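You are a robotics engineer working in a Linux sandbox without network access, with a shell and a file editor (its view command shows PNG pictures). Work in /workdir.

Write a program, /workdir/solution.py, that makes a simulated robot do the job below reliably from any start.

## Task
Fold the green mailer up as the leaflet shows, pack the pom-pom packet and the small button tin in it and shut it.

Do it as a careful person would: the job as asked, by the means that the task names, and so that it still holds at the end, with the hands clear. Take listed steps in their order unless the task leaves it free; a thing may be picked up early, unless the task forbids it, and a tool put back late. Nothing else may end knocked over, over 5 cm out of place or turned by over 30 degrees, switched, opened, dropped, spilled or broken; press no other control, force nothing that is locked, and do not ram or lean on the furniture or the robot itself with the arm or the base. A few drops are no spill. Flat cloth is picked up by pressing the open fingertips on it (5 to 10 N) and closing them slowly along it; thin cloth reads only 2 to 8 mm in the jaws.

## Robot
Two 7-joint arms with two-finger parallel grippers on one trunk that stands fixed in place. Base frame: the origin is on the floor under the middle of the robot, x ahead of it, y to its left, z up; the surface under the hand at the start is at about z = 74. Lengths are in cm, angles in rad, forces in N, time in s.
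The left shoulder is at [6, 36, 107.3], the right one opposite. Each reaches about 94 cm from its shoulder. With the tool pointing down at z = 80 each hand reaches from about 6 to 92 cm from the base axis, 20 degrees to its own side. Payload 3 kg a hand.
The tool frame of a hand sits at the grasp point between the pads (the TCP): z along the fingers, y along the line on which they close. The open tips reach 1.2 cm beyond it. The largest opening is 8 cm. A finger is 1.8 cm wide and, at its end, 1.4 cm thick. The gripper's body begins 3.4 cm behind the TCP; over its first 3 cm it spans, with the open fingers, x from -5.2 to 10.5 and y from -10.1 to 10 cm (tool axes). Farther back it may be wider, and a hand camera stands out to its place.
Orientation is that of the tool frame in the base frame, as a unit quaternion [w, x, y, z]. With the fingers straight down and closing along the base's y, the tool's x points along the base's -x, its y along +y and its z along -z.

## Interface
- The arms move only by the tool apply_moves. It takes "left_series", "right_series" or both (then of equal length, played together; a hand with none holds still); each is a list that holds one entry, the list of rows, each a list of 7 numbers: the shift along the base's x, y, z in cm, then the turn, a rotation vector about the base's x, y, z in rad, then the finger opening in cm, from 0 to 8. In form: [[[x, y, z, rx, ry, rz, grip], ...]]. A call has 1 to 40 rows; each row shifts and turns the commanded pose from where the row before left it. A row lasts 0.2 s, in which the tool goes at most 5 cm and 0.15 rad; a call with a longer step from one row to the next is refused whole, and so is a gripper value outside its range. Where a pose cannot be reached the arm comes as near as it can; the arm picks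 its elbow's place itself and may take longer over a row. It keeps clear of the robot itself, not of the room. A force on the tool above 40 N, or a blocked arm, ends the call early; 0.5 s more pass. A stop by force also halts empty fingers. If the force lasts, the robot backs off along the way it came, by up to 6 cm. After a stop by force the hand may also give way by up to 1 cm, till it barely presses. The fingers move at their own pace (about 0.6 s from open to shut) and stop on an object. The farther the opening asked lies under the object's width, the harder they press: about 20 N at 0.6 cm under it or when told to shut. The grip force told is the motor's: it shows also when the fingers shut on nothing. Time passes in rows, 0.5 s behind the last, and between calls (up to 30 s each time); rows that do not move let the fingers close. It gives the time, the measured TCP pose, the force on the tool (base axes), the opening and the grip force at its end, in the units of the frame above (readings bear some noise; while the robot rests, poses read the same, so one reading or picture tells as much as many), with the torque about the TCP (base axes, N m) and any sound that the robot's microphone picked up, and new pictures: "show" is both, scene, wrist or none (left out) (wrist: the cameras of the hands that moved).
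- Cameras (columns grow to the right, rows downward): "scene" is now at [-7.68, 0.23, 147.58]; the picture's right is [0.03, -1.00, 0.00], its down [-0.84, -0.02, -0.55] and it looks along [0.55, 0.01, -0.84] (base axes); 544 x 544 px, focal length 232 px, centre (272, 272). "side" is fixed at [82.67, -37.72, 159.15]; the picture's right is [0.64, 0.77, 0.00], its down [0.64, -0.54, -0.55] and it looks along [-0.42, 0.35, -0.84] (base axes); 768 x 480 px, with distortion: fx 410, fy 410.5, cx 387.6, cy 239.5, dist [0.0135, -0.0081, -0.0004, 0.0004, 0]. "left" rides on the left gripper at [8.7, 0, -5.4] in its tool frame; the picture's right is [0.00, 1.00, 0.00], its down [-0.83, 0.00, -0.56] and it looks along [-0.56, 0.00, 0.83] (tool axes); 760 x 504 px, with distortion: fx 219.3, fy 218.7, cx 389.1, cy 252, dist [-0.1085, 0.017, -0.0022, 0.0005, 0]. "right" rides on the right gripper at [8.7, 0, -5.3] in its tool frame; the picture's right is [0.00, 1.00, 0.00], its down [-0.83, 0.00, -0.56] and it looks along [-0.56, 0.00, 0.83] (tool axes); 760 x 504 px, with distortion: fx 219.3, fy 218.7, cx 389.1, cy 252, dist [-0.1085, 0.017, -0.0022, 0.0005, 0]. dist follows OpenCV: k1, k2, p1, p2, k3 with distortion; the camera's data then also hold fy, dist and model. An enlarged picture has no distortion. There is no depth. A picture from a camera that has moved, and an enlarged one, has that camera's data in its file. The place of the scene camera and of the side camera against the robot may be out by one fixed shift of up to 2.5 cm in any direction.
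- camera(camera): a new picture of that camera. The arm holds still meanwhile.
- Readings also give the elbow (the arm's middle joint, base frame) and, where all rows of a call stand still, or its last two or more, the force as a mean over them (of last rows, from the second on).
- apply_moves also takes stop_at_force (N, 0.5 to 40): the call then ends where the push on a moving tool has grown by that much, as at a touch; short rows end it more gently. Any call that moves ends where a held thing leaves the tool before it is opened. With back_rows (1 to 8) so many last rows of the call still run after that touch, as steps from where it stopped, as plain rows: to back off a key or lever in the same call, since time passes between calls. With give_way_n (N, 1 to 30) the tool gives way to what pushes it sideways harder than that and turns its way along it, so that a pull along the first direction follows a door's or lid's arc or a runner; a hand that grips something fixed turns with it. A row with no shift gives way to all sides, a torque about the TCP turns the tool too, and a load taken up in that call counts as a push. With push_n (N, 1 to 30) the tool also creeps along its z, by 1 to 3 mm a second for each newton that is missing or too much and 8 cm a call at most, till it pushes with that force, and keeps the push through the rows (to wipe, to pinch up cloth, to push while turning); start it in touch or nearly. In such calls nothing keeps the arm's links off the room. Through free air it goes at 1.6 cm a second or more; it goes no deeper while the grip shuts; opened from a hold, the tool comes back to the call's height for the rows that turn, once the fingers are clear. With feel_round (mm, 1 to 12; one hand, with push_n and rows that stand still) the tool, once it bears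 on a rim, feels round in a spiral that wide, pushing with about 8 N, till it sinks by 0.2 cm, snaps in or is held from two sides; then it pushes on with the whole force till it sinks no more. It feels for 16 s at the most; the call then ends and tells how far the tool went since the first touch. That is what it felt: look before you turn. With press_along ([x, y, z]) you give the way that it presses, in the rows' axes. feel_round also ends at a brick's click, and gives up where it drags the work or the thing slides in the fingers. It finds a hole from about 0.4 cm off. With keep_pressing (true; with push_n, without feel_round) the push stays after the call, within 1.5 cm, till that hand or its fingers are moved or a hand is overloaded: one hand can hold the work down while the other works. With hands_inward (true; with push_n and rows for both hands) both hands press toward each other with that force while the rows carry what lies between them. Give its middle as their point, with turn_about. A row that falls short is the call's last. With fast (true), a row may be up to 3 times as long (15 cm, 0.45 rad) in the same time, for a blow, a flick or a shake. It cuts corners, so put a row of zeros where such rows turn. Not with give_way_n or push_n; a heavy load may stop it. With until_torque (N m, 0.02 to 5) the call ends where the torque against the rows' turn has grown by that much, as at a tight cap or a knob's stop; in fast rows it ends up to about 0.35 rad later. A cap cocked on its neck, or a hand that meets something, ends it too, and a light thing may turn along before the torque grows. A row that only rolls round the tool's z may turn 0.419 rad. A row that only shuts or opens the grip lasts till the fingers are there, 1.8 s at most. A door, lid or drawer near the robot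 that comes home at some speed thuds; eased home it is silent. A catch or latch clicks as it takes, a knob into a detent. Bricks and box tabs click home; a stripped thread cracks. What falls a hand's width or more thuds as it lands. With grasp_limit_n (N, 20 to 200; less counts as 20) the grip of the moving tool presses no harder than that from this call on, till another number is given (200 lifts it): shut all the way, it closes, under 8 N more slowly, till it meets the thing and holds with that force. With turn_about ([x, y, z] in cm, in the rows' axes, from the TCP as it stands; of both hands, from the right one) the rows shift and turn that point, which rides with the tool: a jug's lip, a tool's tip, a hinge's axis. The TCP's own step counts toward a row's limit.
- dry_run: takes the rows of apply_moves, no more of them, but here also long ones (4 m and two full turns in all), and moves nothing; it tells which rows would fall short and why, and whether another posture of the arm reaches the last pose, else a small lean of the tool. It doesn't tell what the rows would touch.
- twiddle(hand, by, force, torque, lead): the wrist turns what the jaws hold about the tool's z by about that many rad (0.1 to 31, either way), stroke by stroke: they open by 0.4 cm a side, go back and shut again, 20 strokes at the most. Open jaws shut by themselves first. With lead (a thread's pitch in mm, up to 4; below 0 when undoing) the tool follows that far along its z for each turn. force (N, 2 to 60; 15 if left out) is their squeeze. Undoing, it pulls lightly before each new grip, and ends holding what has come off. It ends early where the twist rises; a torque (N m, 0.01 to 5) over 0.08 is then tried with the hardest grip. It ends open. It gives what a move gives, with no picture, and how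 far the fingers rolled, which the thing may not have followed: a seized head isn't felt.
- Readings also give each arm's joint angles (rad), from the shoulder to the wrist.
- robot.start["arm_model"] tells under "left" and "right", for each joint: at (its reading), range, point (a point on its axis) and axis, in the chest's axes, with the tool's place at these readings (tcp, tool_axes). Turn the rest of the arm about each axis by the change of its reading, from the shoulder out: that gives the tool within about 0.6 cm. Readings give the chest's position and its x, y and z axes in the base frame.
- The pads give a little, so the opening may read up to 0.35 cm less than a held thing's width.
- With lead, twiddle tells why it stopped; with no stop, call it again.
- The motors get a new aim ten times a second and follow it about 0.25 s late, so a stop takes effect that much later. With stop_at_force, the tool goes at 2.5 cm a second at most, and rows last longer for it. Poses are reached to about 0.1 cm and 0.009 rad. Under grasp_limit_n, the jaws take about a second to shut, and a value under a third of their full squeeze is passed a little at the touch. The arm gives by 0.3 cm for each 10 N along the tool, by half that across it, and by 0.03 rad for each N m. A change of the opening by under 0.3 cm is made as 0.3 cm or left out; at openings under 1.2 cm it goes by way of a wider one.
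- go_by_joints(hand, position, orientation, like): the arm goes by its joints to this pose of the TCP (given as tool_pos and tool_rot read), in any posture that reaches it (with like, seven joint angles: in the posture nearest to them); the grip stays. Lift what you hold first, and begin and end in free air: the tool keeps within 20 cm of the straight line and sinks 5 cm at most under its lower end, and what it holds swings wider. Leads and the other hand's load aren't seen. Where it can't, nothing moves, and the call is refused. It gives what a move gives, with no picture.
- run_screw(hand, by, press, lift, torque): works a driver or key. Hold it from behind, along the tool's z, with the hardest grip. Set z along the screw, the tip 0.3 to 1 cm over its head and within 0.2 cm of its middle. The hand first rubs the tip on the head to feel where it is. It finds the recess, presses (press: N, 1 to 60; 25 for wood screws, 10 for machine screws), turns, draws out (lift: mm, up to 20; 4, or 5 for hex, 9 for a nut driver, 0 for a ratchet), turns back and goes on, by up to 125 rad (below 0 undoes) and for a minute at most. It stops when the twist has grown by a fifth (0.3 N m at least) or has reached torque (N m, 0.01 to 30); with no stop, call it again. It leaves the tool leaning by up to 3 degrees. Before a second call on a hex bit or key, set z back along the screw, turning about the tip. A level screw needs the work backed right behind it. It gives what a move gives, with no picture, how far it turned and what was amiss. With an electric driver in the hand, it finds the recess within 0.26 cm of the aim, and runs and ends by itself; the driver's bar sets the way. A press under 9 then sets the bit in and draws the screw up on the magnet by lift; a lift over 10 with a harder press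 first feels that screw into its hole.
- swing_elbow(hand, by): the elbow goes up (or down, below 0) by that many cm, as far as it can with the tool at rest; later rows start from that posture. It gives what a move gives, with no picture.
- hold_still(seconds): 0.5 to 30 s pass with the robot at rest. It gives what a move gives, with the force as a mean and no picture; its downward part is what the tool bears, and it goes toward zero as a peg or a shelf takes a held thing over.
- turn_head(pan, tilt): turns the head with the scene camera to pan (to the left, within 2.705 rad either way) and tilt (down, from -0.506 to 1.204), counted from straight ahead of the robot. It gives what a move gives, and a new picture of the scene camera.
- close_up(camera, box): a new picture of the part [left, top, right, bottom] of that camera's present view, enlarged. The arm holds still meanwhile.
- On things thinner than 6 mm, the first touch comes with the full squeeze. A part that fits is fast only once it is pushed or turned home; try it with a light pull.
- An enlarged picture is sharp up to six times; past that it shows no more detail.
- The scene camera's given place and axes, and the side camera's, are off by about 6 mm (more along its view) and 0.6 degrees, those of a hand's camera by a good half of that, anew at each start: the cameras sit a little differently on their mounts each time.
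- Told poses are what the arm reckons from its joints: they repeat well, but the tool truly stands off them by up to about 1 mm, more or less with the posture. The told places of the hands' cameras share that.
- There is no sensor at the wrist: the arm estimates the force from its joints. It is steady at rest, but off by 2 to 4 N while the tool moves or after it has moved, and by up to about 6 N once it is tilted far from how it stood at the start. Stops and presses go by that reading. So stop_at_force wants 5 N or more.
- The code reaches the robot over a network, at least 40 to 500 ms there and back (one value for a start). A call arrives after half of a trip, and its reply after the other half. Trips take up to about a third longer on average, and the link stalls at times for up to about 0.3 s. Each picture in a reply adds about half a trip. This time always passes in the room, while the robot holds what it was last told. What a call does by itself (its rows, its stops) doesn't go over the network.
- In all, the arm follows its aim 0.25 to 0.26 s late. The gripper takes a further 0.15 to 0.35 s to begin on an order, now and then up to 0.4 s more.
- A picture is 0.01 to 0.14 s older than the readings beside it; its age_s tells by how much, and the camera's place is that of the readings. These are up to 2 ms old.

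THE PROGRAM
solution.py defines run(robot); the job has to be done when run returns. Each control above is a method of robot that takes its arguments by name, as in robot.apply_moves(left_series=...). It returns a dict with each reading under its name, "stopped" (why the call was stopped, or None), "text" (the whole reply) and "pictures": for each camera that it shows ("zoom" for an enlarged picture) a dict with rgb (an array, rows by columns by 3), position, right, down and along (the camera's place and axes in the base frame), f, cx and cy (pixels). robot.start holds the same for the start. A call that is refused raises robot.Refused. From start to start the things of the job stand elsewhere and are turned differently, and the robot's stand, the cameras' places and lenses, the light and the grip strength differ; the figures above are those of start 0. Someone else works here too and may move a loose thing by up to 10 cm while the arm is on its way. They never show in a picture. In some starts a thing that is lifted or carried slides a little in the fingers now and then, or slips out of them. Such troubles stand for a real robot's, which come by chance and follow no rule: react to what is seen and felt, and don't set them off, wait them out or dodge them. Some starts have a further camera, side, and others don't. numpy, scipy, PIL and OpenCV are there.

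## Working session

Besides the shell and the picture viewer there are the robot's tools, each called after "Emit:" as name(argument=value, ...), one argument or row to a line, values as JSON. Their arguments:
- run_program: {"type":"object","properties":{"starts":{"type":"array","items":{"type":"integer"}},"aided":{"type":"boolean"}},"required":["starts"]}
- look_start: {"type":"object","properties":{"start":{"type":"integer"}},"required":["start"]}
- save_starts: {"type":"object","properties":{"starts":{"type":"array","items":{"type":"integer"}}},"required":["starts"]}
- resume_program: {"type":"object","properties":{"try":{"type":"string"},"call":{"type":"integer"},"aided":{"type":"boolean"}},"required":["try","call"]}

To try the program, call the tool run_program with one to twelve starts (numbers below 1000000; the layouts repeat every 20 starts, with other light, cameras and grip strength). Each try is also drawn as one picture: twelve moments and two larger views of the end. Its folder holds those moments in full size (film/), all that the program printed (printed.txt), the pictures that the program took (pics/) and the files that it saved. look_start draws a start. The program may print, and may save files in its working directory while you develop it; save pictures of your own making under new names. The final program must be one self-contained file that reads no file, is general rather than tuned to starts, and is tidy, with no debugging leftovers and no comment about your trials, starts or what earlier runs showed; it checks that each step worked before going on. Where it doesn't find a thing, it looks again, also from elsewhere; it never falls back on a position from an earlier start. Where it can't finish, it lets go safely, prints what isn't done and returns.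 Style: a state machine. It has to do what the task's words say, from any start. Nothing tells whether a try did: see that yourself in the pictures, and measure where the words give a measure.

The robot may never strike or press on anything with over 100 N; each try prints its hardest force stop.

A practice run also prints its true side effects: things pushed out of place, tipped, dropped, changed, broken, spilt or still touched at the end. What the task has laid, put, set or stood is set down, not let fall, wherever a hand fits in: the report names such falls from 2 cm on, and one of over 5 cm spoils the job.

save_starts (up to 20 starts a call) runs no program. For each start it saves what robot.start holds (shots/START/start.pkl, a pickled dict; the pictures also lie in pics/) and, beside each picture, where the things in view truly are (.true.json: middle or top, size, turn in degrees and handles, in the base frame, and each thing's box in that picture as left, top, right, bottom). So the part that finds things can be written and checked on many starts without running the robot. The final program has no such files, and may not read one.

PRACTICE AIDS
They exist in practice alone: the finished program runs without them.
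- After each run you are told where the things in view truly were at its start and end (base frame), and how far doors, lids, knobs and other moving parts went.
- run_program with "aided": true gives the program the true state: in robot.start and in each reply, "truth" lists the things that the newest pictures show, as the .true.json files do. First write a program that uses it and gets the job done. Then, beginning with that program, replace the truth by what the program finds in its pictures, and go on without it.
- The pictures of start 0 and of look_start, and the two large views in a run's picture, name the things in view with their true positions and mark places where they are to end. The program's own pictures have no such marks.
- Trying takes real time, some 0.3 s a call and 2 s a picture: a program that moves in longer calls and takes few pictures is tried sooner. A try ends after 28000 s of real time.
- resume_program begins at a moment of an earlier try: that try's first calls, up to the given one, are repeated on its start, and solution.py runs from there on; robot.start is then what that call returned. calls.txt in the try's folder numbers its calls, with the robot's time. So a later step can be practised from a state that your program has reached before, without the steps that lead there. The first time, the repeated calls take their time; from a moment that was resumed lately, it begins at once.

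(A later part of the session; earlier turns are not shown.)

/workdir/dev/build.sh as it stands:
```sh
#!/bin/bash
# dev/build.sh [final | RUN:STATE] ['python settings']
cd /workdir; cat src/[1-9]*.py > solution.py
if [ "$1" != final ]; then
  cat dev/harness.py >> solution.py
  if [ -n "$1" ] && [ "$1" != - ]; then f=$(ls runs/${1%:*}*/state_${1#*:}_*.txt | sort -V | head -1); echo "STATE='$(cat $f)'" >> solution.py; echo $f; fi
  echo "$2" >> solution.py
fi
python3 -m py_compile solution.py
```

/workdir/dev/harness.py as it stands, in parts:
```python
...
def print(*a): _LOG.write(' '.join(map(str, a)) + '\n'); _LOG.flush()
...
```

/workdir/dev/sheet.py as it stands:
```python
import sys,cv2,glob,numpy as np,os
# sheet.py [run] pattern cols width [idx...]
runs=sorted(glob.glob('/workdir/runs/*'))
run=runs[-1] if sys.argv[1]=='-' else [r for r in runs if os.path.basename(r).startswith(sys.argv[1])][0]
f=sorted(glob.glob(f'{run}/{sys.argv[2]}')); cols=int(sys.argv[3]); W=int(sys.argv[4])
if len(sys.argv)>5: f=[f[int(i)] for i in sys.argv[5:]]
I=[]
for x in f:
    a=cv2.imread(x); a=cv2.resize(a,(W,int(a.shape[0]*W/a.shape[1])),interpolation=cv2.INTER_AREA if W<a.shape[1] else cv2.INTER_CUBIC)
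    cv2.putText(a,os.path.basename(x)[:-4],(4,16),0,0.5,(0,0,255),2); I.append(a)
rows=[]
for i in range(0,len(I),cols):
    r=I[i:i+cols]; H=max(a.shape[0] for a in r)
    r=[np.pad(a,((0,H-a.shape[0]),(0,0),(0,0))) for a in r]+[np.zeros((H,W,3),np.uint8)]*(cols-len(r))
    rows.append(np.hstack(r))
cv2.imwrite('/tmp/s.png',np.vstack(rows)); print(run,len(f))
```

View /tmp/s.png

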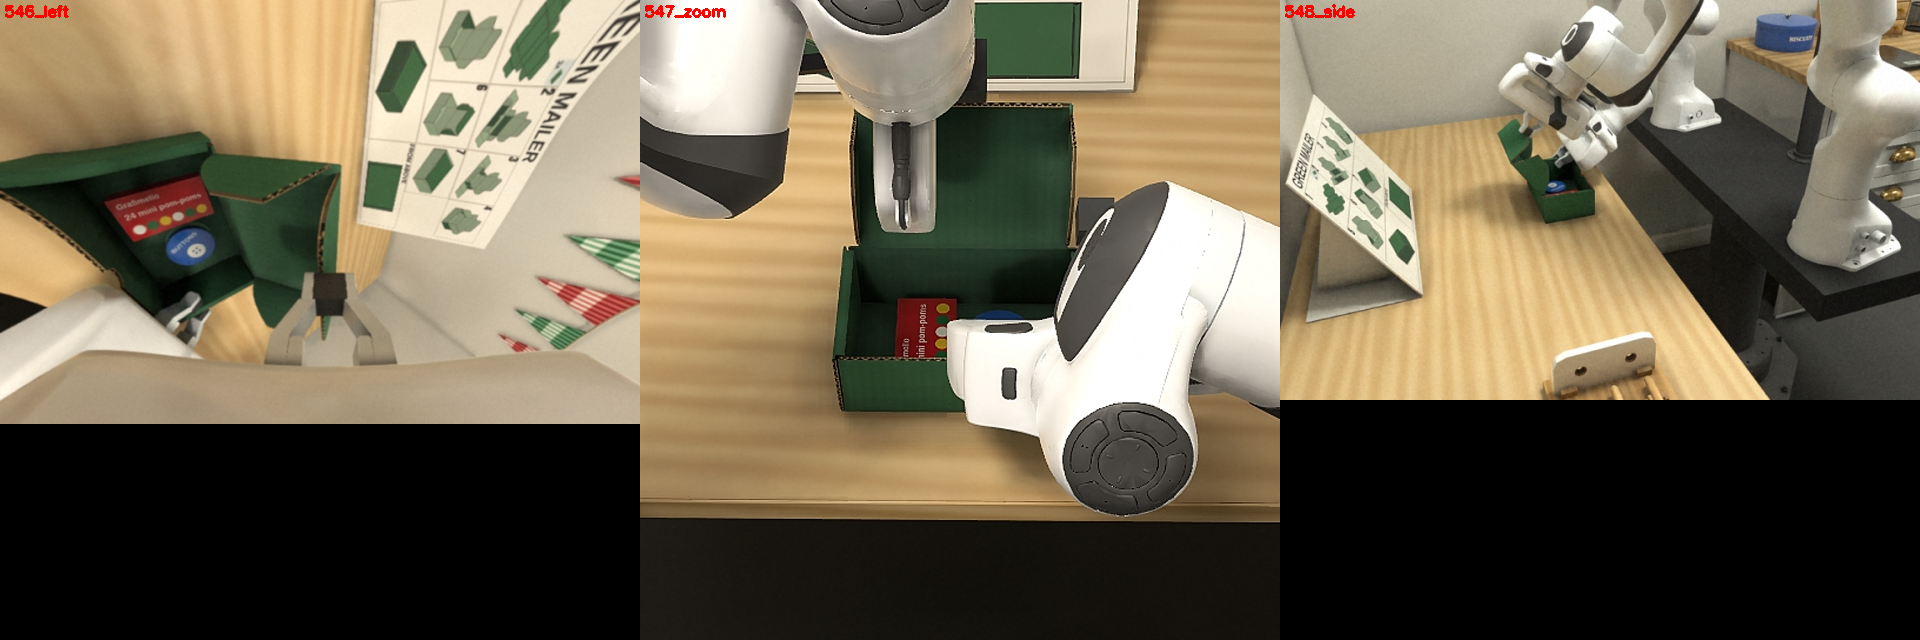

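```bash
cd /workdir; cat src/2_vision.py; cat dev/harness.py
```

```text
# ---------------------------------------------------------------- pictures

HEAD_MOUNT, HAND_MOUNT = vec(2, 2, 2, 0.7, 0.7, 0.7), vec(0.35, 0.35, 1, 0.35, 0.35, 0.35)  # how far off they may sit
CARD_TINT = vec(0.66, 1, 0.725)  # the card's red, green and blue in white light


class View:
    """A picture with its camera, put right by a shift (cm) and a turn (degrees) in its own axes."""

    def __init__(self, picture, mount=None):
        self.picture, self.mount = picture, mount
        self.rgb = np.asarray(picture["rgb"])
        self.eye = vec(*picture["position"])
        self.axes = np.array([picture["right"], picture["down"], picture["along"]], float)
        if mount is not None:
            self.eye = self.eye + mount[:3] @ self.axes
            self.axes = Rotation.from_rotvec(np.radians(mount[3:])).as_matrix().T @ self.axes
        self.focal = vec(picture["f"], picture.get("fy", picture["f"]))
        self.centre = vec(picture["cx"], picture["cy"]) - 0.5

    def project(self, points):
        local = (np.asarray(points, float) - self.eye) @ self.axes.T
        x, y = np.moveaxis(local[..., :2] / np.maximum(local[..., 2:], 1e-3), -1, 0)
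        if self.picture.get("dist") is not None:
            k1, k2, p1, p2, k3 = self.picture["dist"]
            r2 = np.minimum(x * x + y * y, 8)
            k = 1 + r2 * (k1 + r2 * (k2 + r2 * k3))
            x, y = x * k + 2 * p1 * x * y + p2 * (r2 + 2 * x * x), y * k + p1 * (r2 + 2 * y * y) + 2 * p2 * x * y
        return np.stack([x, y], -1) * self.focal + self.centre

    def pixel_size(self, point):
        return np.linalg.norm(point - self.eye) / self.focal[0]

    def smooth(self):
        return cv2.GaussianBlur(self.rgb.astype(np.float32), (0, 0), 0.7)


def sample(image, pixels):
    pixels = np.clip(pixels, -9999, 9999).astype(np.float32)
    return cv2.remap(image, pixels[..., 0], pixels[..., 1], cv2.INTER_LINEAR)


def colour_gains(rgb):
    """The gains that undo a camera's colour cast, if its picture shows enough of the card; else None."""
    smooth = cv2.blur(np.float32(rgb), (5, 5))
    r, g, b = np.moveaxis(smooth, -1, 0)
    card = (g * g > 1.6 * r * b) & (g > r) & (g > b) & (g > 30)
    return CARD_TINT / np.median(smooth[card] / g[card, None], 0) if card.mean() > 0.012 else None


def is_green(rgb):
    r, g, b = np.moveaxis(rgb, -1, 0)
    return (g > 1.2 * r + 3) & (g > 1.08 * b + 2)


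def is_wood(rgb):
    r, g, b = np.moveaxis(rgb, -1, 0)
    return (r > 1.3 * b + 8) & (r > g)


def is_red(rgb):
    r, g, b = np.moveaxis(rgb, -1, 0)
    return (r > 1.45 * g + 8) & (g - b < 0.28 * (r - g))


def is_blue(rgb):
    r, g, b = np.moveaxis(rgb, -1, 0)
    return (b > 1.2 * r + 8) & (b > 1.1 * g + 2)


def disc(radius):
    size = 2 * max(1, int(round(radius))) + 1
    return cv2.getStructuringElement(cv2.MORPH_ELLIPSE, (size, size))


def fill(shape, polygons):
    mask = np.zeros(shape, np.uint8)
    for polygon in polygons:
        cv2.fillPoly(mask, [np.int32(np.round(np.clip(polygon, -9999, 9999) * 16))], 1, shift=4)
    return mask


class Chart:
    """A grid over the table; its rows run along x and its columns along y."""

    def __init__(self, step, x=(12, 110), y=(-70, 70)):
        self.step, self.origin = step, vec(x[0], y[0])
        self.x, self.y = np.meshgrid(np.arange(*x, step), np.arange(*y, step), indexing="ij")

    def of(self, view, z, image=None):
        """What a view shows on the level z, as from straight above."""
        points = np.stack([self.x, self.y, np.full_like(self.x, z)], -1)
        return sample(view.smooth() if image is None else image, view.project(points))

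    def cells(self, points):
        return ((np.asarray(points)[..., :2] - self.origin) / self.step)[..., ::-1]

    def place(self, cell):
        return vec(*cell)[::-1] * self.step + self.origin


# ---------------------------------------------------------------- finding the mailer

def silhouette(view, mailer):
    return fill(view.rgb.shape[:2], [view.project(PANELS[name].corners @ R.T + t)
                                     for name, (R, t) in mailer.faces(view.eye).items()])


def match_coarsely(view, mailer, yaws):
    """The mailer moved to where its silhouette, cast on the table, covers the green best."""
    chart = Chart(0.6, (-15, 150), (-90, 90))
    score = chart.of(view, mailer.z + CARD, np.where(is_green(view.smooth()), 1, -1).astype(np.float32))
    best = (-np.inf, mailer)
    for yaw in yaws:
        guess = replace(mailer, yaw=yaw)
        shadows = []
        for name, (R, t) in guess.placements().items():
            rays = PANELS[name].corners @ R.T + t - view.eye
            shadows.append(chart.cells(view.eye + rays * (mailer.z + CARD - view.eye[2]) / rays[:, 2:]))
        low, high = np.floor(np.vstack(shadows).min(0)), np.vstack(shadows).max(0)
        stencil = fill(np.int32(high - low + 2)[::-1], [s - low for s in shadows]).astype(np.float32)
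        _, value, _, cell = cv2.minMaxLoc(cv2.matchTemplate(score, stencil, cv2.TM_CCORR))
        if value > best[0]:
            dy, dx = (vec(*cell) - low) * chart.step
            best = value, replace(guess, x=guess.x + dx, y=guess.y + dy)
    return best[1]


def scan_creases(view, mailer, creases):
    """Set each crease to the angle at which the model covers the green and meets its cut edges best."""
    smooth, size = view.smooth(), view.pixel_size(mailer.world(CENTRE))
    green = is_green(smooth).astype(np.uint8)
    worth = np.where(green, 1, np.where(is_wood(smooth), -1, -0.3)) * size ** 2
    flutes = cv2.GaussianBlur(np.float32(cv2.morphologyEx(green, cv2.MORPH_CLOSE, disc(0.35 / size)) > green),
                              (0, 0), 0.2 / size)

    def score(guess):
        points, normals = (np.vstack(part) for part in zip(*(
            (RIMS[name][0] @ R.T + t, RIMS[name][1] @ R.T) for name, (R, t) in guess.placements().items())))
        facing = ((view.eye - points) * normals).sum(1) > 0
        return (worth * silhouette(view, guess)).sum() + 2 * sample(flutes, view.project(points[None]))[0] @ facing

    for name in creases:
        expected = mailer.folds.get(name, 0)
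        options = (mailer.folded({name: angle}) for angle in range(-42, 100, 3))
        mailer = max(options, key=lambda guess: score(guess) - 0.02 * abs(guess.folds[name] - expected))
    return mailer


def rim_pixels(view, mailer, chosen):
    faces = mailer.faces(view.eye)
    return view.project(np.vstack([RIMS[name][0][which] @ faces[name][0].T + faces[name][1]
                                   for name, which in chosen.items()]))


def find_edges(view, mailer, reach):
    """Pair the points of the model's silhouette with the nearest end of the green.

    Gives the points chosen on each panel, the pixels found, the directions searched and the
    share of the silhouette that was found, of as much as nothing hides.
    """
    covered, smooth = silhouette(view, mailer).astype(np.float32), view.smooth()
    steps = np.arange(-reach - 2.5, reach + 2.6, 0.5)
    green, greenness = is_green(smooth).astype(np.float32), smooth[..., 1] - smooth[..., 0]
    size = vec(*covered.shape[::-1])
    chosen, found, ways, total = {}, [], [], 0
    for name, (R, t) in mailer.faces(view.eye).items():
        points, normals = RIMS[name]
        pixels = view.project(points @ R.T + t)
        along = view.project((points + 0.2 * np.cross(normals, (0, 0, 1))) @ R.T + t) - pixels
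        outward = view.project((points + 0.2 * normals) @ R.T + t) - pixels
        way = along[:, ::-1] * (1, -1) / (np.linalg.norm(along, axis=1, keepdims=True) + 1e-9)
        way *= np.where((way * outward).sum(1, keepdims=True) < 0, -1, 1)
        beyond = pixels[:, None] + way[:, None] * vec(1.6, 3, 5)[:, None]
        outer = (sample(covered, beyond).max(1) < 0.5) & ((pixels > 8) & (pixels < size - 8)).all(1)
        line = pixels[:, None] + way[:, None] * steps[:, None]
        inside = sample(green, line) > 0.5
        ends = inside[:, :-9] & inside[:, 2:-7] & inside[:, 4:-5] & ~inside[:, 5:-4] & ~inside[:, 7:-2]
        nearest = np.where(ends, abs(steps[4:-5]), np.inf).argmin(1)
        good = outer & ends.any(1)
        window = nearest[:, None] + np.arange(9)
        drop = np.take_along_axis(np.maximum(-np.diff(sample(greenness, line)), 0), window, 1) + 1e-6
        offset = (drop * (steps[window] + 0.25)).sum(1) / drop.sum(1)
        open_to_view = inside[:, -1] | is_wood(sample(smooth, line[:, :1])[:, 0])
        chosen[name], total = good, total + (good | outer & open_to_view).sum()
        found.append((pixels + way * offset[:, None])[good])
        ways.append(way[good])
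    found = np.vstack(found)
    return chosen, found, np.vstack(ways), len(found) / max(total, 1)


def fit_edges(pictures, mailer, creases=(), mount=None, loose_mount=None, move=True):
    """Fit the mailer's place, some of its creases and, if it is loose, the camera's mount.

    Gives the mailer, the mount and the share of the silhouette that lies on an edge.
    """
    mount = np.zeros(6) if mount is None else mount
    spread = np.r_[np.full(3, 20 if move else 1e-3), np.full(len(creases), 4.0),
                   np.full(6, 1e-3) if loose_mount is None else loose_mount]
    free = spread > 0.01
    belief = np.r_[np.full(3, 0.5), np.full(len(creases), 1.0), np.full(6, 3.0)][free]

    def unpack(values):
        change = np.zeros(len(spread))
        change[free] = values * spread[free]
        folds = {name: mailer.folds.get(name, 0) + d for name, d in zip(creases, change[3:])}
        moved = replace(mailer, x=mailer.x + change[0], y=mailer.y + change[1], yaw=wrap(mailer.yaw + change[2]))
        return moved.folded(folds), mount + change[-6:]

    def misses(values, pairs, usual):
        guess, shift = unpack(values)
        gaps = np.concatenate([((rim_pixels(View(picture, shift), guess, chosen) - found) * ways).sum(1)
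                               for picture, (chosen, found, ways, _) in zip(pictures, pairs)])
        return np.r_[np.sign(gaps) * usual * np.sqrt(np.log1p((gaps / usual) ** 2)), belief * values]

    values = np.zeros(free.sum())
    for reach in (1.6, 0.9, 0.5, 0.35):
        guess, shift = unpack(values)
        views = [View(picture, shift) for picture in pictures]
        pairs = [find_edges(view, guess, max(2, reach / view.pixel_size(guess.world((0, 0, 0))))) for view in views]
        if min(len(pair[1]) for pair in pairs) < 30:
            return guess, shift, 0.0
        values = least_squares(misses, values, args=(pairs, 0.4 + reach), x_scale="jac", max_nfev=12).x
    return (*unpack(values), min(pair[3] for pair in pairs))


def fit_mailer(view, mailer, creases):
    """The mailer's place and the angles of some creases, and how well they fit."""
    for _ in range(2 if creases else 1):
        mailer, _, share = fit_edges([view.picture], scan_creases(view, mailer, creases), creases, view.mount)
    return mailer, share


# ---------------------------------------------------------------- the table and the things to pack

Item = namedtuple("Item", "name side colour outline band width spot")
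PACKET = Item("pom-pom packet", LEFT, is_red, vec((4.25, 2.4), (-4.25, 2.4), (-4.25, -2.4), (4.25, -2.4)),
              band=(0.5, 2.1), width=4.8, spot=(-0.3, 2.9))
TIN = Item("button tin", RIGHT, is_blue, 2.7 * vec(*map(cos_sin, range(0, 360, 15))),
           band=(1.8, 2.3), width=5.3, spot=(-1.2, -3.2))


def woodiness(chart, view, mailer):
    """How like the table round the mailer each cell is, from 0 to about 1; NaN on the mailer."""
    top = chart.of(view, mailer.z)
    card = cv2.dilate(chart.of(view, mailer.z, silhouette(view, mailer)), disc(1 / chart.step))
    ring = cv2.dilate(card, disc(4 / chart.step)) > card
    light = top.sum(-1)
    usual_light = np.percentile(light[ring], 70)
    warmth = (top[..., 0] - top[..., 2]) / np.maximum(light, usual_light / 1.5)
    return np.where(card, np.nan, warmth / np.percentile(warmth[ring], 65))


def find_table_edge(view, mailer):
    """The x of the table's near edge, from a view that looks toward the robot; or None."""
    x, y, _ = mailer.world(CENTRE)
    chart = Chart(0.1, (14, x + 2), (y - 32, y + 32))
    profile = np.nanmedian(woodiness(chart, view, mailer), 1)
    off = np.flatnonzero(profile < 0.55)
    return float(chart.x[off[-1], 0]) if len(off) and off[-1] < len(profile) - 30 else None


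def find_far_limit(view, mailer, edge):
    """The x up to which the middle of the table is free."""
    chart = Chart(0.5, (edge + 2, edge + 60), (-26, 26))
    taken = (woodiness(chart, view, mailer) < 0.55).astype(np.uint8)
    taken = cv2.morphologyEx(taken, cv2.MORPH_OPEN, np.ones((3, 25), np.uint8))
    return float(chart.x[(taken > 0) & (chart.x > edge + 25)].min(initial=edge + 60))


def item_silhouette(view, item, place):
    corners = [place.world(np.c_[item.outline, np.full(len(item.outline), z)]) for z in item.band]
    return cv2.convexHull(view.project(np.vstack(corners)).astype(np.float32))[:, 0]


def find_item(view, item, level, edge, near=None):
    """Where the item lies flat on a level: the patch of its colour that fits its shape, or None."""
    chart = Chart(0.25, (edge - 2, edge + 48), (-58, 58))
    coloured = item.colour(view.smooth()).astype(np.uint8)
    count, patches, stats, centres = cv2.connectedComponentsWithStats(
        cv2.morphologyEx(chart.of(view, level + item.band[1], coloured), cv2.MORPH_CLOSE, disc(5)))
    area = cv2.contourArea(np.float32(item.outline)) / chart.step ** 2
    fits = []
    for patch in range(1, count):
        if not 0.3 < stats[patch, cv2.CC_STAT_AREA] / area < 2.5:
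            continue
        guess = Frame(*chart.place(centres[patch]), level, 0.0)
        if near is None or np.hypot(guess.x - near.x, guess.y - near.y) < 3:
            cells = np.argwhere(patches == patch) * chart.step + chart.origin
            pixels = view.project(np.c_[cells, np.full(len(cells), level + item.band[1])])
            fits.append(fit_item(view, item, guess, cv2.convexHull(pixels.astype(np.float32))[:, 0]))
    overlap, place = max(fits, key=lambda fit: fit[0], default=(0, None))
    return place if overlap > 0.6 else None


def fit_item(view, item, guess, hull):
    def mismatch(values):
        model = item_silhouette(view, item, Frame(values[0], values[1], guess.z, 20 * values[2]))
        common = cv2.intersectConvexConvex(model, hull)[0]
        return -common / (cv2.contourArea(model) + cv2.contourArea(hull) - common)

    start = min((vec(guess.x, guess.y, yaw / 20) for yaw in range(-90, 90, 10)), key=mismatch)
    best = minimize(mismatch, start, method="Nelder-Mead",
                    options={"initial_simplex": start + np.r_[np.zeros((1, 3)), np.eye(3) / 2], "xatol": 0.01})
    return -best.fun, Frame(best.x[0], best.x[1], guess.z, (20 * best.x[2] + 90) % 180 - 90)


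# ======================= dev harness (not part of the final program)
import pickle as _pk, base64 as _b64, traceback as _tb, time as _time, builtins as _bi
np.set_printoptions(precision=2, suppress=True, linewidth=200)
_LOG = open('log.txt', 'w')
def print(*a): _LOG.write(' '.join(map(str, a)) + '\n'); _LOG.flush()
_SH = {'left lid wing':'Lw','right lid wing':'Rw','tuck flap':'flap','lid':'lid','back wall':'back','front wall':'front','left back ear':'Lbe','right back ear':'Rbe','left front ear':'Lfe','right front ear':'Rfe','left outer wall':'Lo','right outer wall':'Ro','left wall top':'Lt','right wall top':'Rt','left inner wall':'Li','right inner wall':'Ri'}
class _Proxy:
    def __init__(s, r, n): s._r = r; s.start = r.start; s.Refused = r.Refused; s.n = n; s.T = {}; s.fresh = {}; s.t = 0; s.maxf = 0; s.margin = (999,); s.pics = 0; s.elb = 0
    def __getattr__(s, k):
        def f(**kw):
            if PEEK and k == 'apply_moves': kw['show'] = 'scene'
            o = getattr(s._r, k)(**kw); s.n += 1; s.t = o.get('time_s', s.t)
            if o.get('truth'): s.fresh = {t['name']: t for t in o['truth']}; s.T.update(s.fresh)
            if o.get('pictures'): s.pic = o['pictures']
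            ex = [l for l in o['text'].split('\n') if not l.startswith(('time_s', 'left_', 'right_', 'chest', 'head', 'stops so far', 'hardest press', 'left joints', 'right joints'))]
            if k in ('apply_moves', 'go_by_joints', 'hold_still'):
                if o['stopped'] and 'as was asked' not in o['stopped']: print(f'  #{s.n} STOP', o['stopped'][:110], *([f'{t.name}:{t.lineno}' for t in _tb.extract_stack()[-6:-3]] if 'limit' in o['stopped'] else []))
                elif ex and not o['stopped']: print(f'  #{s.n} NOTE', ' / '.join(ex)[:200])
                for h in ('left', 'right'):
                    q = np.array(o[h + '_joint angles']); lim = np.array(_MODEL[h]['range']); m = np.degrees(np.minimum(q - lim[:, 0], lim[:, 1] - q))
                    s.margin = min(s.margin, (int(m.min()), h[0] + str(m.argmin() + 1)))
                    s.elb = max(s.elb, -o['right_elbow'][1])
                    if h + '_series' in kw: s.maxf = max(s.maxf, np.linalg.norm(o[h + '_contact_force']))
                if VERBOSE: print(f'   #{s.n} {k[:5]}', *[f"{h[0]} {np.array(o[h+'_tool_pos'])} F{np.round(o[h+'_contact_force']).astype(int)} g{o[h+'_opening']} q{str(np.degrees(o[h+'_joint angles']).astype(int).tolist()).replace(' ','')} e{o[h+'_elbow'][1]:.0f}" for h in ('left', 'right') if h + '_series' in kw or kw.get('hand') == h], _angles(s) if PEEK and k == 'apply_moves' else '', 'CLICK' if 'heard: click' in o['text'] else '')
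            return o
        return f
SHIFT = 0; AFTER = lambda job: None; VERBOSE = False; LOOKS = False; STATE = None; PEEK = False; UNTIL = None; SNAP = True; _MODEL = None
def _angles(P, T=None):
    T = dict(T or P.fresh); m = P.T.get('green mailer')
    for k, e, sg in (('back wall', 'back ear', 1), ('front wall', 'front ear', -1)):
        ax = [np.array(T[n]['axis']) * np.sign(T[n]['axis'][2]) for n in ('green mailer left ' + e, 'green mailer right ' + e) if n in T]
        if ax and 'green mailer ' + k not in T and abs(ax[0][2]) > 0.1 and m:
            c, sn = cos_sin(m['yaw'] + 90); T['green mailer ' + k] = {'now': np.degrees(np.arctan2(ax[0][2], sg * (ax[0][0] * c + ax[0][1] * sn)))}
    return ' '.join(f"{k}={T['green mailer '+n]['now']:.0f}" for n, k in _SH.items() if 'green mailer ' + n in T and abs(T['green mailer ' + n]['now']) > 1.5)
def _cmp(job):
    P = job.robot; M = job.mailer; m = P.T.get('green mailer')
    o = f'({M.x:.1f},{M.y:.1f},{M.yaw:.1f})' if M else ''
    if m and M: o += f" err({M.x-m['centre'][0]:.1f},{M.y-m['centre'][1]:.1f},{wrap(M.yaw-m['yaw']-90):.1f})" + (f" tilt{m['tilt']}" if m['tilt'] else '')
    return o
_fit = fit_edges
def fit_edges(*a, **k):
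    o = _fit(*a, **k); fit_edges.share = o[2]; return o
_look = Workplace.look
def _look2(self, *a, **k):
    try: return _look(self, *a, **k)
    finally:
        if LOOKS or fit_edges.share < 0.6: print(f'    #{self.robot.n} look', _cmp(self), find_edges.last, *[f'{c}~{self.mailer.folds.get(c,0):.0f}' for c in a])
        if SNAP and self.robot.T: _SNAPS.append((self.robot.n, self.robot.pic.get('zoom'), self.mounts['scene'], vars(self.mailer), dict(self.robot.fresh), _CUR[0]))
Workplace.look = _look2
_edges = find_edges
def find_edges(*a, **k):
    o = _edges(*a, **k); find_edges.last = f'q{o[3]:.2f} n{len(o[1])}'; return o
_inpl = Workplace.in_place
def _inpl2(self):
    o = _inpl(self)
    if LOOKS or not o: print(f'    #{self.robot.n} in_place', o, find_edges.last, _cmp(self))
    return o
Workplace.in_place = _inpl2
_fm = fit_mailer
def fit_mailer(view, m, c):
    o = _fm(view, m, c)
    if _CUR[0].startswith("shut") and c: print(f'    side view q{o[1]:.2f} ({o[0].x:.1f},{o[0].y:.1f},{o[0].yaw:.1f})', *[f'{k}~{o[0].folds[k]:.0f}' for k in c], f"back {m.folds['back']:.0f}")
    return o
_fib = Job.find_in_box
def _fib2(self, item):
    o = _fib(self, item); t = [t for n, t in self.robot.fresh.items() if item.name.split()[-1] in n]
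    print('   held: in box', o and self.mailer.local((o.x, o.y, 0))[:2], o and round(o.yaw), t and self.mailer.local(t[0]['centre'])); return o
Job.find_in_box = _fib2
_SNAPS = []; _CUR = ['']
_states = Job.states
def _enc(v):
    if isinstance(v, (Frame,)): return ('@', type(v).__name__, vars(v))
    if isinstance(v, Hold): return ('@', 'G', [k for k, g in globals().items() if g is v][0])
    if isinstance(v, (Pose, Table)): return ('@', type(v).__name__, v._asdict())
    if isinstance(v, Counter): return v
    if isinstance(v, dict): return {k: (np.zeros((544, 544, 3), np.uint8) if k == 'rgb' else _enc(x)) for k, x in v.items()}
    return v
def _dec(v):
    if isinstance(v, tuple) and v[:1] == ('@',): return globals()[v[2]] if v[1] == 'G' else globals()[v[1]](**v[2])
    if isinstance(v, Counter): return v
    if isinstance(v, dict): return {k: _dec(x) for k, x in v.items()}
    return v
def _states2(self):
    import zlib
    S = _states(self); out = []
    for i, st in enumerate(S):
        def g(i=i, st=st):
            P = self.robot; name = _CUR[0] = st.name; n0 = P.n; P.maxf = 0; P.elb = 0; P.margin = (999,)
            if i < _FIRST[0]: return
            _FIRST[0] = 0
            d = {k: v for k, v in vars(self).items() if k not in ('robot', 'arms', 'load')}
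            open(f'state_{i}_{n0}.txt', 'w').write(_b64.b64encode(zlib.compress(_pk.dumps((i, n0, _enc(d), _enc(self.arms.aim), _MODEL)))).decode())
            if UNTIL is not None and i > UNTIL: raise SystemExit
            try:
                st.act()
                if st.folds: _check(self, st.folds)
            except Exception as e:
                print('  !!', type(e).__name__, str(e)[:120], *[f'{t.name}:{t.lineno}' for t in _tb.extract_tb(e.__traceback__)[1:]][-4:]); raise
            finally: print(f'{i} [{n0}] {name[:26]} t={P.t:.0f} F{P.maxf:.0f} e{P.elb:.0f} m{P.margin[0]}{"".join(P.margin[1:])}', _cmp(self), _angles(P), *[f'~{self.mailer.folds.get(c, 0):.0f}' for c in st.folds], self.table if i == 0 else '')
        out.append(st._replace(act=g))
    return out
_check = Workplace.check_folds
Workplace.check_folds = lambda self, folds: None
Job.states = _states2
_FIRST = [0]
_init = Job.__init__
def _init2(self, robot):
    global _MODEL
    import zlib
    if STATE:
        i, n, d, aim, _MODEL = _pk.loads(zlib.decompress(_b64.b64decode(STATE))); robot.start['arm_model'] = _MODEL
        _init(self, _Proxy(robot, n)); vars(self).update(_dec(d)); self.arms.aim = _dec(aim); _FIRST[0] = i + SHIFT; AFTER(self)
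    else:
        _MODEL = robot.start['arm_model']; _init(self, _Proxy(robot, 0))
Job.__init__ = _init2
_run = run
def run(robot):
    try: _run(robot)
    except SystemExit: pass
    except Exception: print(_tb.format_exc()[-900:])
    finally:
        if _SNAPS: _pk.dump(_SNAPS, open('snaps.pkl', 'wb'))
```

```bash
cd /workdir; cat > solution.py <<'E'
def run(robot):
    print(robot.start["text"][:1500])
    r = robot.camera(camera="scene")
    r = robot.camera(camera="left")
    r = robot.camera(camera="right")
    try:
        robot.camera(camera="side")
    except Exception as e: print(e)
E
python3 dev/sheet.py 103_start172 'pics/1[4-9]*_zoom.png' 4 480
```

```text
/workdir/runs/103_start172 7
```

Emit:
resume_program(
  try="103_start172",
  call=153,
)

```text
start 172: the program ran to its end; ended at 282 s after 4 calls; force stops 1, the hardest at 40 N; side effects: kit mailer back is still touched; kit mailer left inner is still touched; picture: runs/105_start172/film.png
truly, at the start (base frame, cm): green mailer middle [35.2, 4.0, 74.1], turned -106.0 degrees; pom-pom packet middle [42.8, 40.3, 74.9], turned -169.0 degrees; green mailer inside top [35.6, 3.9, 74.3], turned -106.0 degrees; small button tin middle [31.2, -28.9, 74.9], turned -120.0 degrees; green mailer right lid wing middle [49.2, -10.8, 74.1], turned to 0.0 degrees (shut 90.0, open 0.0); green mailer tuck flap middle [60.0, -2.9, 74.1], turned to -0.0 degrees (shut 90.0, open 0.0); green mailer lid middle [52.0, -0.7, 74.1], turned to -0.0 degrees (shut 90.0, open 0.0); green mailer right back ear middle [40.5, -9.4, 74.1], turned to 0.0 degrees (shut 90.0, open 0.0); green mailer back wall middle [43.7, 1.6, 74.1], turned to -0.0 degrees (shut 90.0, open 0.0); green mailer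 left lid wing middle [54.9, 9.4, 74.1], turned to 0.0 degrees (shut 90.0, open 0.0); end board middle [45.5, 55.3, 79.1], turned -90.0 degrees; green mailer right outer wall middle [31.8, -8.0, 74.1], turned to -0.0 degrees (shut 90.0, open 0.0); green mailer right wall top middle [30.9, -11.4, 74.1], turned to 0.0 degrees (shut 90.0, open 0.0); green mailer left back ear middle [46.7, 12.7, 74.1], turned to 0.0 degrees (shut 90.0, open 0.0); mailer leaflet middle [79.6, 10.0, 87.3], turned -85.0 degrees; green mailer right inner wall middle [30.0, -14.7, 74.1], turned to 0.0 degrees (shut 90.0, open 0.0)
truly, at the end (base frame, cm): green mailer middle [37.2, 0.0, 74.1], turned -92.0 degrees; pom-pom packet middle [56.9, 33.6, 74.9], turned -125.0 degrees; green mailer inside top [37.6, 0.0, 74.3], turned -92.0 degrees; small button tin middle [57.4, -33.7, 74.9], turned -119.0 degrees; green mailer left inner wall middle [37.8, 19.5, 74.1], turned to 0.1 degrees (shut 90.0, open 0.0); green mailer back wall middle [40.4, -0.1, 76.2], turned to 139.8 degrees (shut 90.0, open 0.0); green mailer left wall top middle [37.7, 16.0, 74.2], turned to -0.1 degrees (shut 90.0, open 0.0); green mailer lid middle [33.8, 0.2, 81.7], turned to 0.7 degrees (shut 90.0, open 0.0); green mailer left outer wall middle [37.6, 12.5, 74.2], turned to 0.0 degrees (shut 90.0, open 0.0); green mailer front wall middle [31.2, 0.3, 77.3], turned to 83.4 degrees (shut 90.0, open 0.0); green mailer left back ear middle [41.5, 11.3, 76.8], turned to -20.2 degrees (shut 90.0, open 0.0); green mailer left front ear middle [30.8, 11.6, 77.1], turned to -18.9 degrees (shut 90.0, open 0.0); green mailer right back ear middle [40.7, -11.4, 76.8], turned to -20.2 degrees (shut 90.0, open 0.0); green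 mailer left lid wing middle [34.1, 10.7, 81.7], turned to 0.5 degrees (shut 90.0, open 0.0); green mailer right lid wing middle [33.4, -10.4, 81.7], turned to 0.0 degrees (shut 90.0, open 0.0); green mailer right outer wall middle [36.8, -12.4, 74.2], turned to 0.0 degrees (shut 90.0, open 0.0)
truly, parts that move: green mailer right lid wing turns from 90 (shut) to 0 (open) degrees: 0 at the start, 0 to 0 on the way, 0 at the end; green mailer tuck flap turns from 90 (shut) to 0 (open) degrees: -0 at the start, -0 to 2.1 on the way, 0.8 at the end; green mailer lid turns from 90 (shut) to 0 (open) degrees: -0 at the start, -1.7 to 9.3 on the way, 0.7 at the end; green mailer right back ear turns from 90 (shut) to 0 (open) degrees: 0 at the start, -44.4 to 0 on the way, -20.2 at the end; green mailer back wall turns from 90 (shut) to 0 (open) degrees: -0 at the start, -0 to 152.4 on the way, 139.8 at the end; green mailer left lid wing turns from 90 (shut) to 0 (open) degrees: 0 at the start, 0 to 0.8 on the way, 0.5 at the end; green mailer right outer wall turns from 90 (shut) to 0 (open) degrees: -0 at the start, -0 to 0.1 on the way, 0 at the end; green mailer right wall top turns from 90 (shut) to 0 (open) degrees: 0 at the start, 0 to 0 on the way, -0 at the end
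time_s: 281.3
left_tool_pos: [38.04, 20.39, 75.65]
left_tool_rot: [0.06, 0.706, 0.703, -0.06]
left_contact_force: [0.2, -1.1, 5.9]
left_ft_torque: [0.1, -0.13, -0.05]
left_opening: 7.98
left_grip_force: 0.0
left_joint angles: [-0.061, 0.389, 0.545, 2.789, 0.634, -0.072, -1.766]
left_elbow: [24.69, 32.89, 133.9]
right_tool_pos: [39.46, 0.05, 79.01]
right_tool_rot: [-0.235, -0.002, 0.972, -0.001]
right_contact_force: [-0.8, -0.9, 1.3]
right_ft_torque: [-0.12, -0.08, -0.12]
right_opening: 0.0
right_grip_force: 33.3
right_joint angles: [0.532, 0.52, 0.202, 2.136, 0.269, 0.876, 0.51]
right_elbow: [24.7, -23.0, 130.7]
right joints allow a turn about the tool's z of: [1.745, -4.887]
chest position: [-0.02, 0.01, 107.3]
chest axes: [[1.0, 0.0, 0.0002], [0.0, 1.0, 0.0001], [-0.0002, -0.0001, 1.0]]
head pan, tilt: [0.0, 0.97]
stops so far: 1, the hardest at 40 N
stopped in row 5 (left hand): the force on the tool passed its limit at 40 N (the readings are from after the stop); the commanded pose is now the measured one
```

View /tmp/s.png

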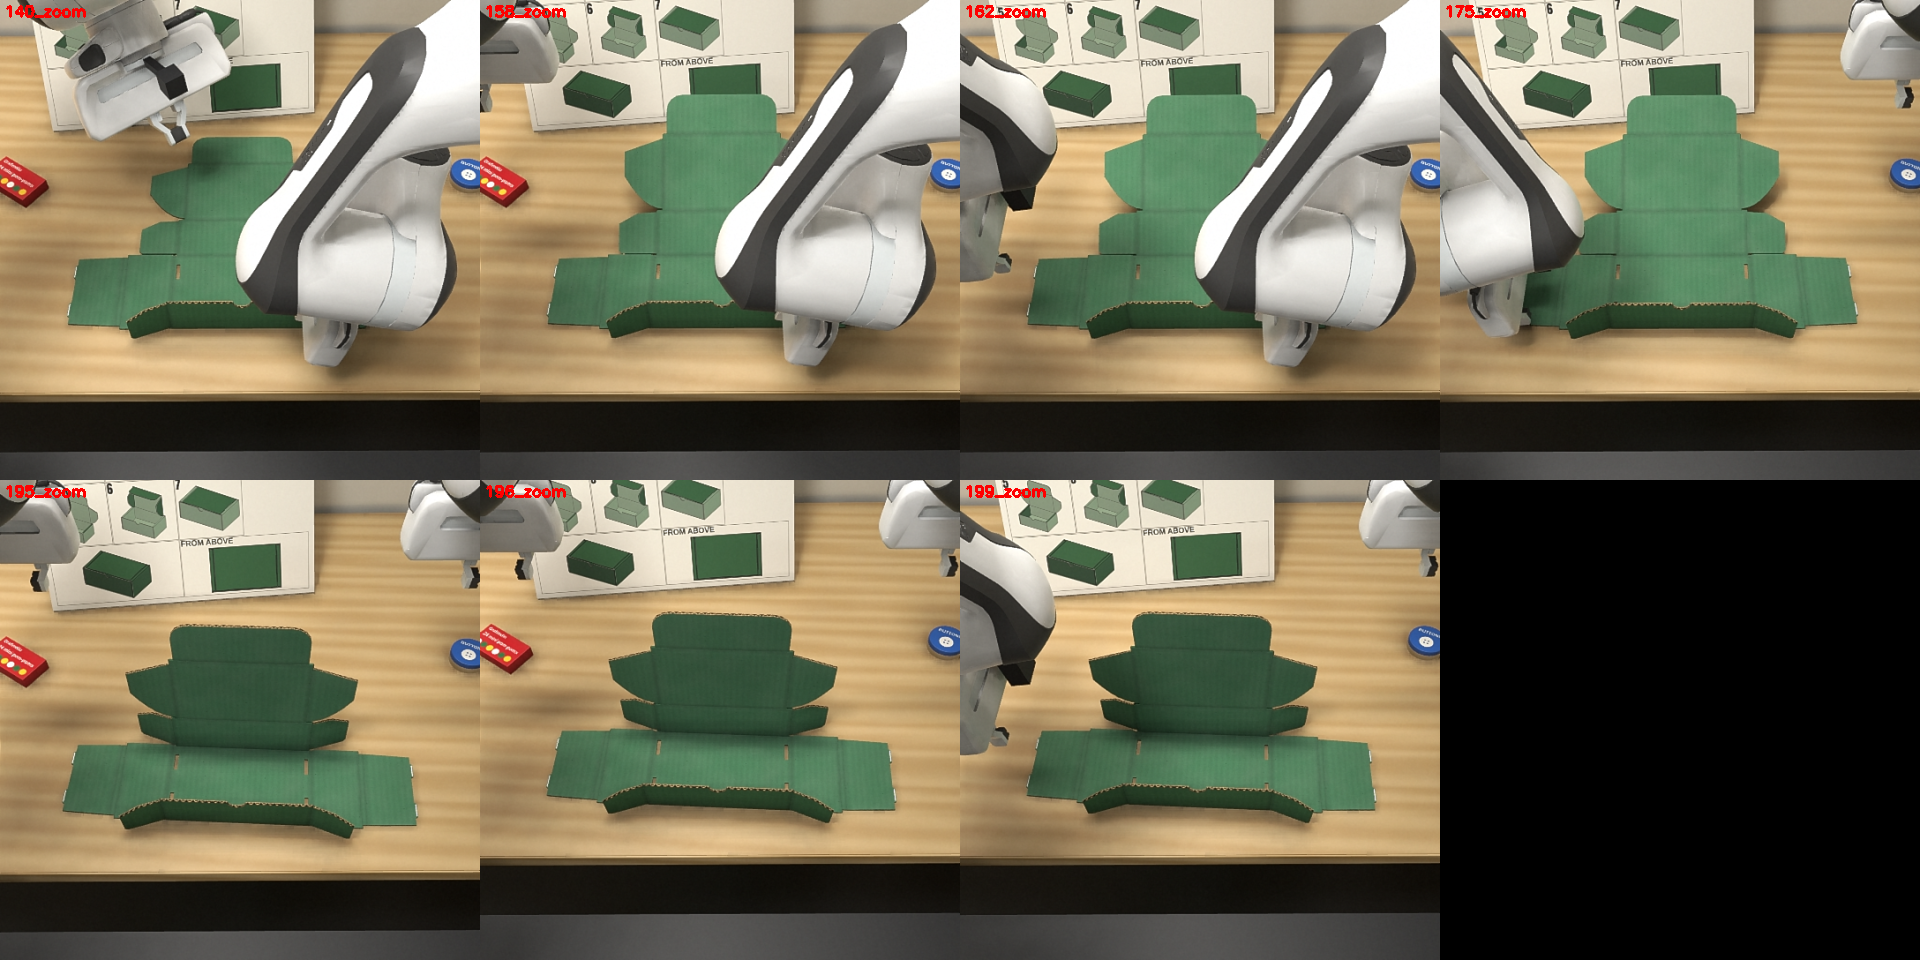

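```bash
cd /workdir; python3 dev/sheet.py 105_start172 'pics/*.png' 2 800; cp /tmp/s.png /tmp/s2.png; python3 dev/sheet.py 103_start172 'pics/1[4-9]*_zoom.png' 4 480
```

```text
/workdir/runs/105_start172 4
/workdir/runs/103_start172 7
```

View /tmp/s2.png

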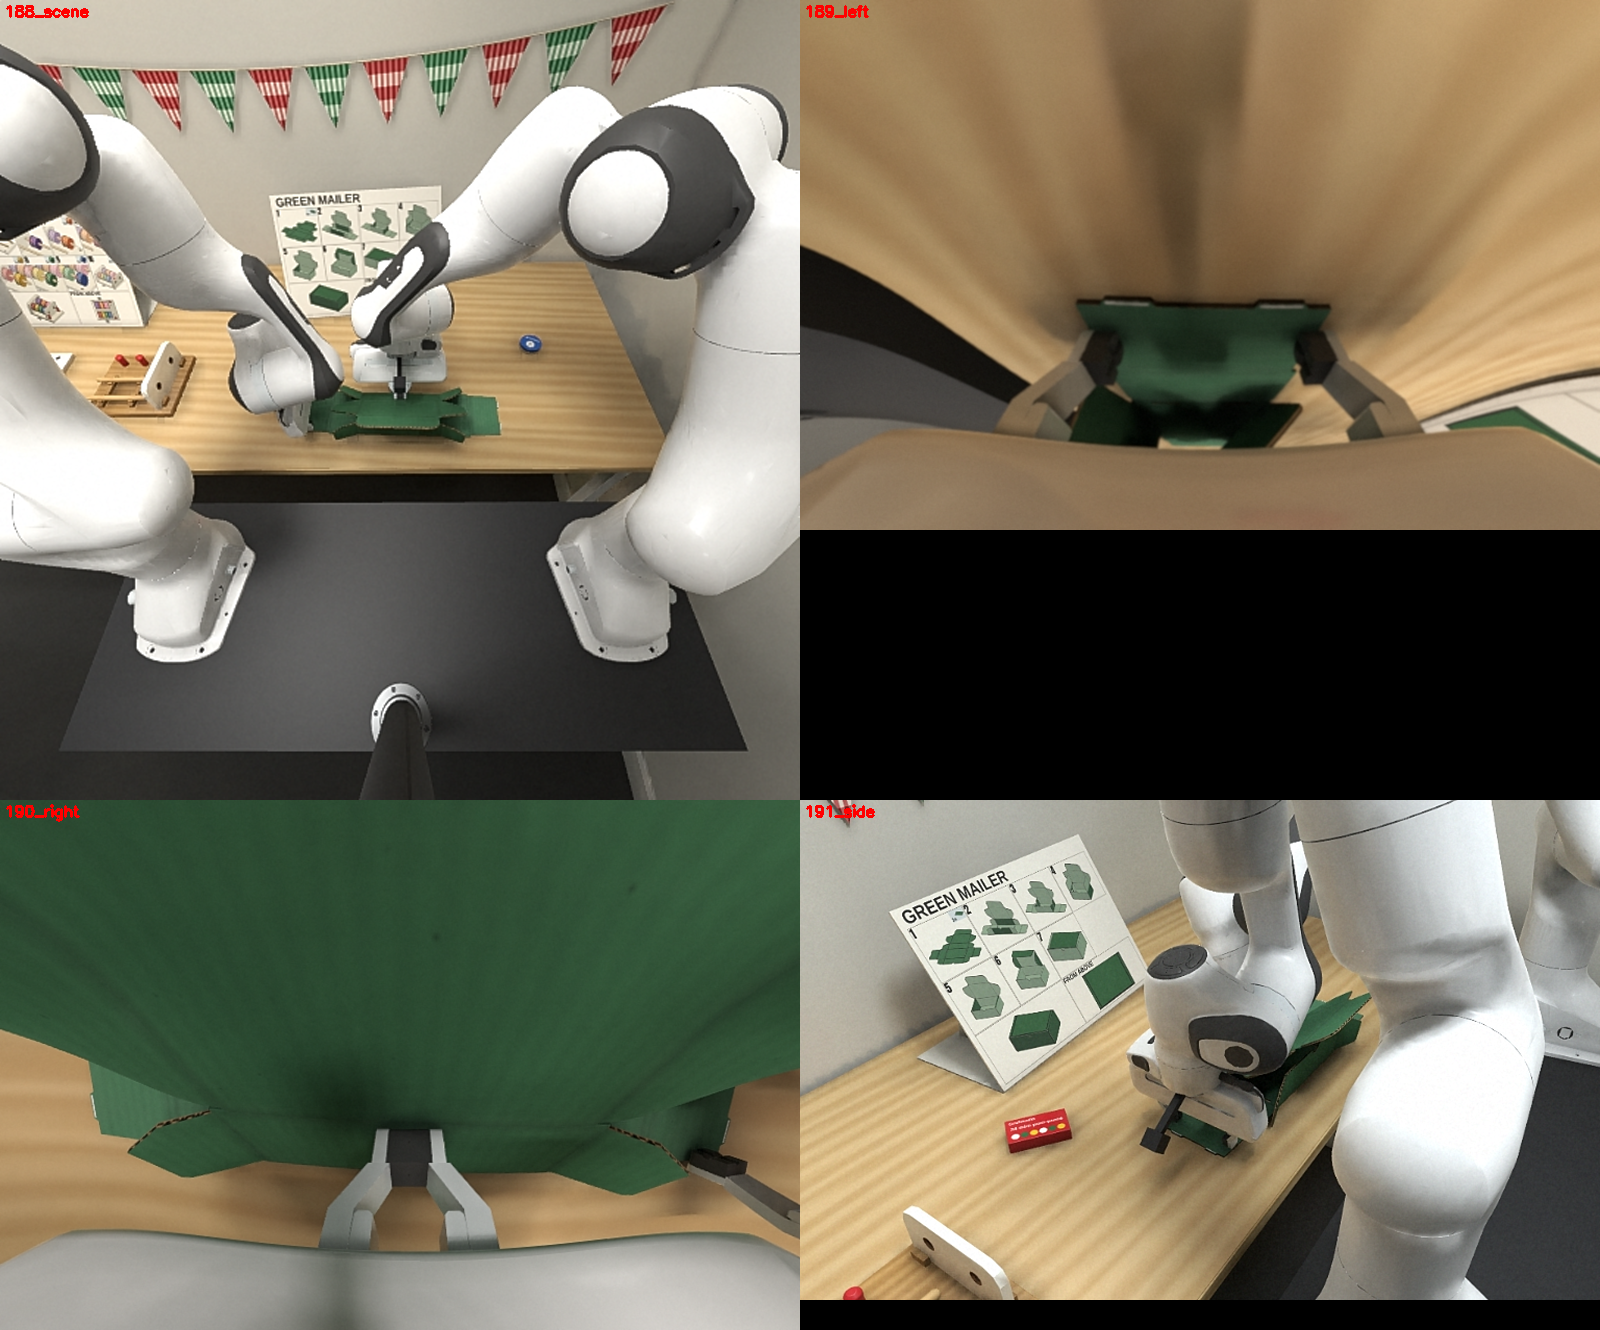

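```bash
cd /workdir; dev/build.sh - 'VERBOSE=True; UNTIL=6'; cat dev/logs.sh
```

```text
#!/bin/bash
n=${1:-$(ls /workdir/runs | tail -1 | cut -c1-3)}; for d in /workdir/runs/${n}_*; do echo "== $(basename $d)"; sed -E 's/out of reach, approached as far as the arm can/OOR/; s/ \(the readings are from after the stop\)//; s/; the commanded pose.*//; s/np.float64//g; s/([0-9]\.[0-9][0-9])[0-9]+/\1/g' $d/log.txt | cut -c1-220; done
```

Emit:
run_program(
  starts=[172],
  aided=true,
)

```text
start 172: the program ran to its end; ended at 314 s after 176 calls; force stops 0; side effects: kit mailer left inner is still touched; picture: runs/106_start172/film.png
truly, at the start (base frame, cm): green mailer middle [35.2, 4.0, 74.1], turned -106.0 degrees; pom-pom packet middle [42.8, 40.3, 74.9], turned -169.0 degrees; green mailer inside top [35.6, 3.9, 74.3], turned -106.0 degrees; small button tin middle [31.2, -28.9, 74.9], turned -120.0 degrees; green mailer right lid wing middle [49.2, -10.8, 74.1], turned to 0.0 degrees (shut 90.0, open 0.0); green mailer tuck flap middle [60.0, -2.9, 74.1], turned to -0.0 degrees (shut 90.0, open 0.0); green mailer lid middle [52.0, -0.7, 74.1], turned to -0.0 degrees (shut 90.0, open 0.0); green mailer right back ear middle [40.5, -9.4, 74.1], turned to 0.0 degrees (shut 90.0, open 0.0); green mailer back wall middle [43.7, 1.6, 74.1], turned to -0.0 degrees (shut 90.0, open 0.0); green mailer left lid wing middle [54.9, 9.4, 74.1], turned to 0.0 degrees (shut 90.0, open 0.0); end board middle [45.5, 55.3, 79.1], turned -90.0 degrees; green mailer right outer wall middle [31.8, -8.0, 74.1], turned to -0.0 degrees (shut 90.0, open 0.0); green mailer right wall top middle [30.9, -11.4, 74.1], turned to 0.0 degrees (shut 90.0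, open 0.0); green mailer left back ear middle [46.7, 12.7, 74.1], turned to 0.0 degrees (shut 90.0, open 0.0); mailer leaflet middle [79.6, 10.0, 87.3], turned -85.0 degrees; green mailer right inner wall middle [30.0, -14.7, 74.1], turned to 0.0 degrees (shut 90.0, open 0.0)
truly, at the end (base frame, cm): green mailer middle [37.7, 0.0, 74.1], turned -91.0 degrees; pom-pom packet middle [57.0, 33.5, 74.9], turned -125.0 degrees; green mailer inside top [38.1, 0.0, 74.3], turned -91.0 degrees; small button tin middle [57.3, -33.5, 74.9], turned -115.0 degrees; green mailer left inner wall middle [38.0, 19.4, 74.1], turned to 0.2 degrees (shut 90.0, open 0.0); green mailer left wall top middle [37.9, 16.0, 74.1], turned to -0.2 degrees (shut 90.0, open 0.0); green mailer left outer wall middle [37.9, 12.5, 74.1], turned to -0.0 degrees (shut 90.0, open 0.0); green mailer left back ear middle [44.4, 11.3, 77.2], turned to -20.4 degrees (shut 90.0, open 0.0); green mailer left front ear middle [31.0, 11.5, 77.0], turned to -19.8 degrees (shut 90.0, open 0.0); green mailer left lid wing middle [43.4, 10.5, 86.0], turned to 0.5 degrees (shut 90.0, open 0.0); green mailer right lid wing middle [43.2, -10.6, 86.0], turned to 0.0 degrees (shut 90.0, open 0.0); green mailer back wall middle [43.4, 0.0, 77.3], turned to 89.6 degrees (shut 90.0, open 0.0); green mailer front wall middle [31.7, 0.1, 77.3], turned to 83.4 degrees (shut 90.0, open 0.0); green mailer lid middle [43.3, 0.0, 85.9], turned to 1.5 degrees (shut 90.0, open 0.0); green mailer right back ear middle [44.1, -11.4, 77.2], turned to -20.4 degrees (shut 90.0, open 0.0); green mailer right inner wall middle [37.5, -19.4, 74.2], turned to 0.0 degrees (shut 90.0, open 0.0)
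truly, parts that move: green mailer right lid wing turns from 90 (shut) to 0 (open) degrees: 0 at the start, 0 to 0 on the way, 0 at the end; green mailer tuck flap turns from 90 (shut) to 0 (open) degrees: -0 at the start, -0 to 1.9 on the way, 0.8 at the end; green mailer lid turns from 90 (shut) to 0 (open) degrees: -0 at the start, -1.9 to 9.2 on the way, 1.5 at the end; green mailer right back ear turns from 90 (shut) to 0 (open) degrees: 0 at the start, -44.6 to 0 on the way, -20.4 at the end; green mailer back wall turns from 90 (shut) to 0 (open) degrees: -0 at the start, -0 to 152.5 on the way, 89.6 at the end; green mailer left lid wing turns from 90 (shut) to 0 (open) degrees: 0 at the start, 0 to 0.9 on the way, 0.5 at the end; green mailer right outer wall turns from 90 (shut) to 0 (open) degrees: -0 at the start, -0 to 0.1 on the way, 0 at the end; green mailer right wall top turns from 90 (shut) to 0 (open) degrees: 0 at the start, 0 to 0.1 on the way, 0.1 at the end
```

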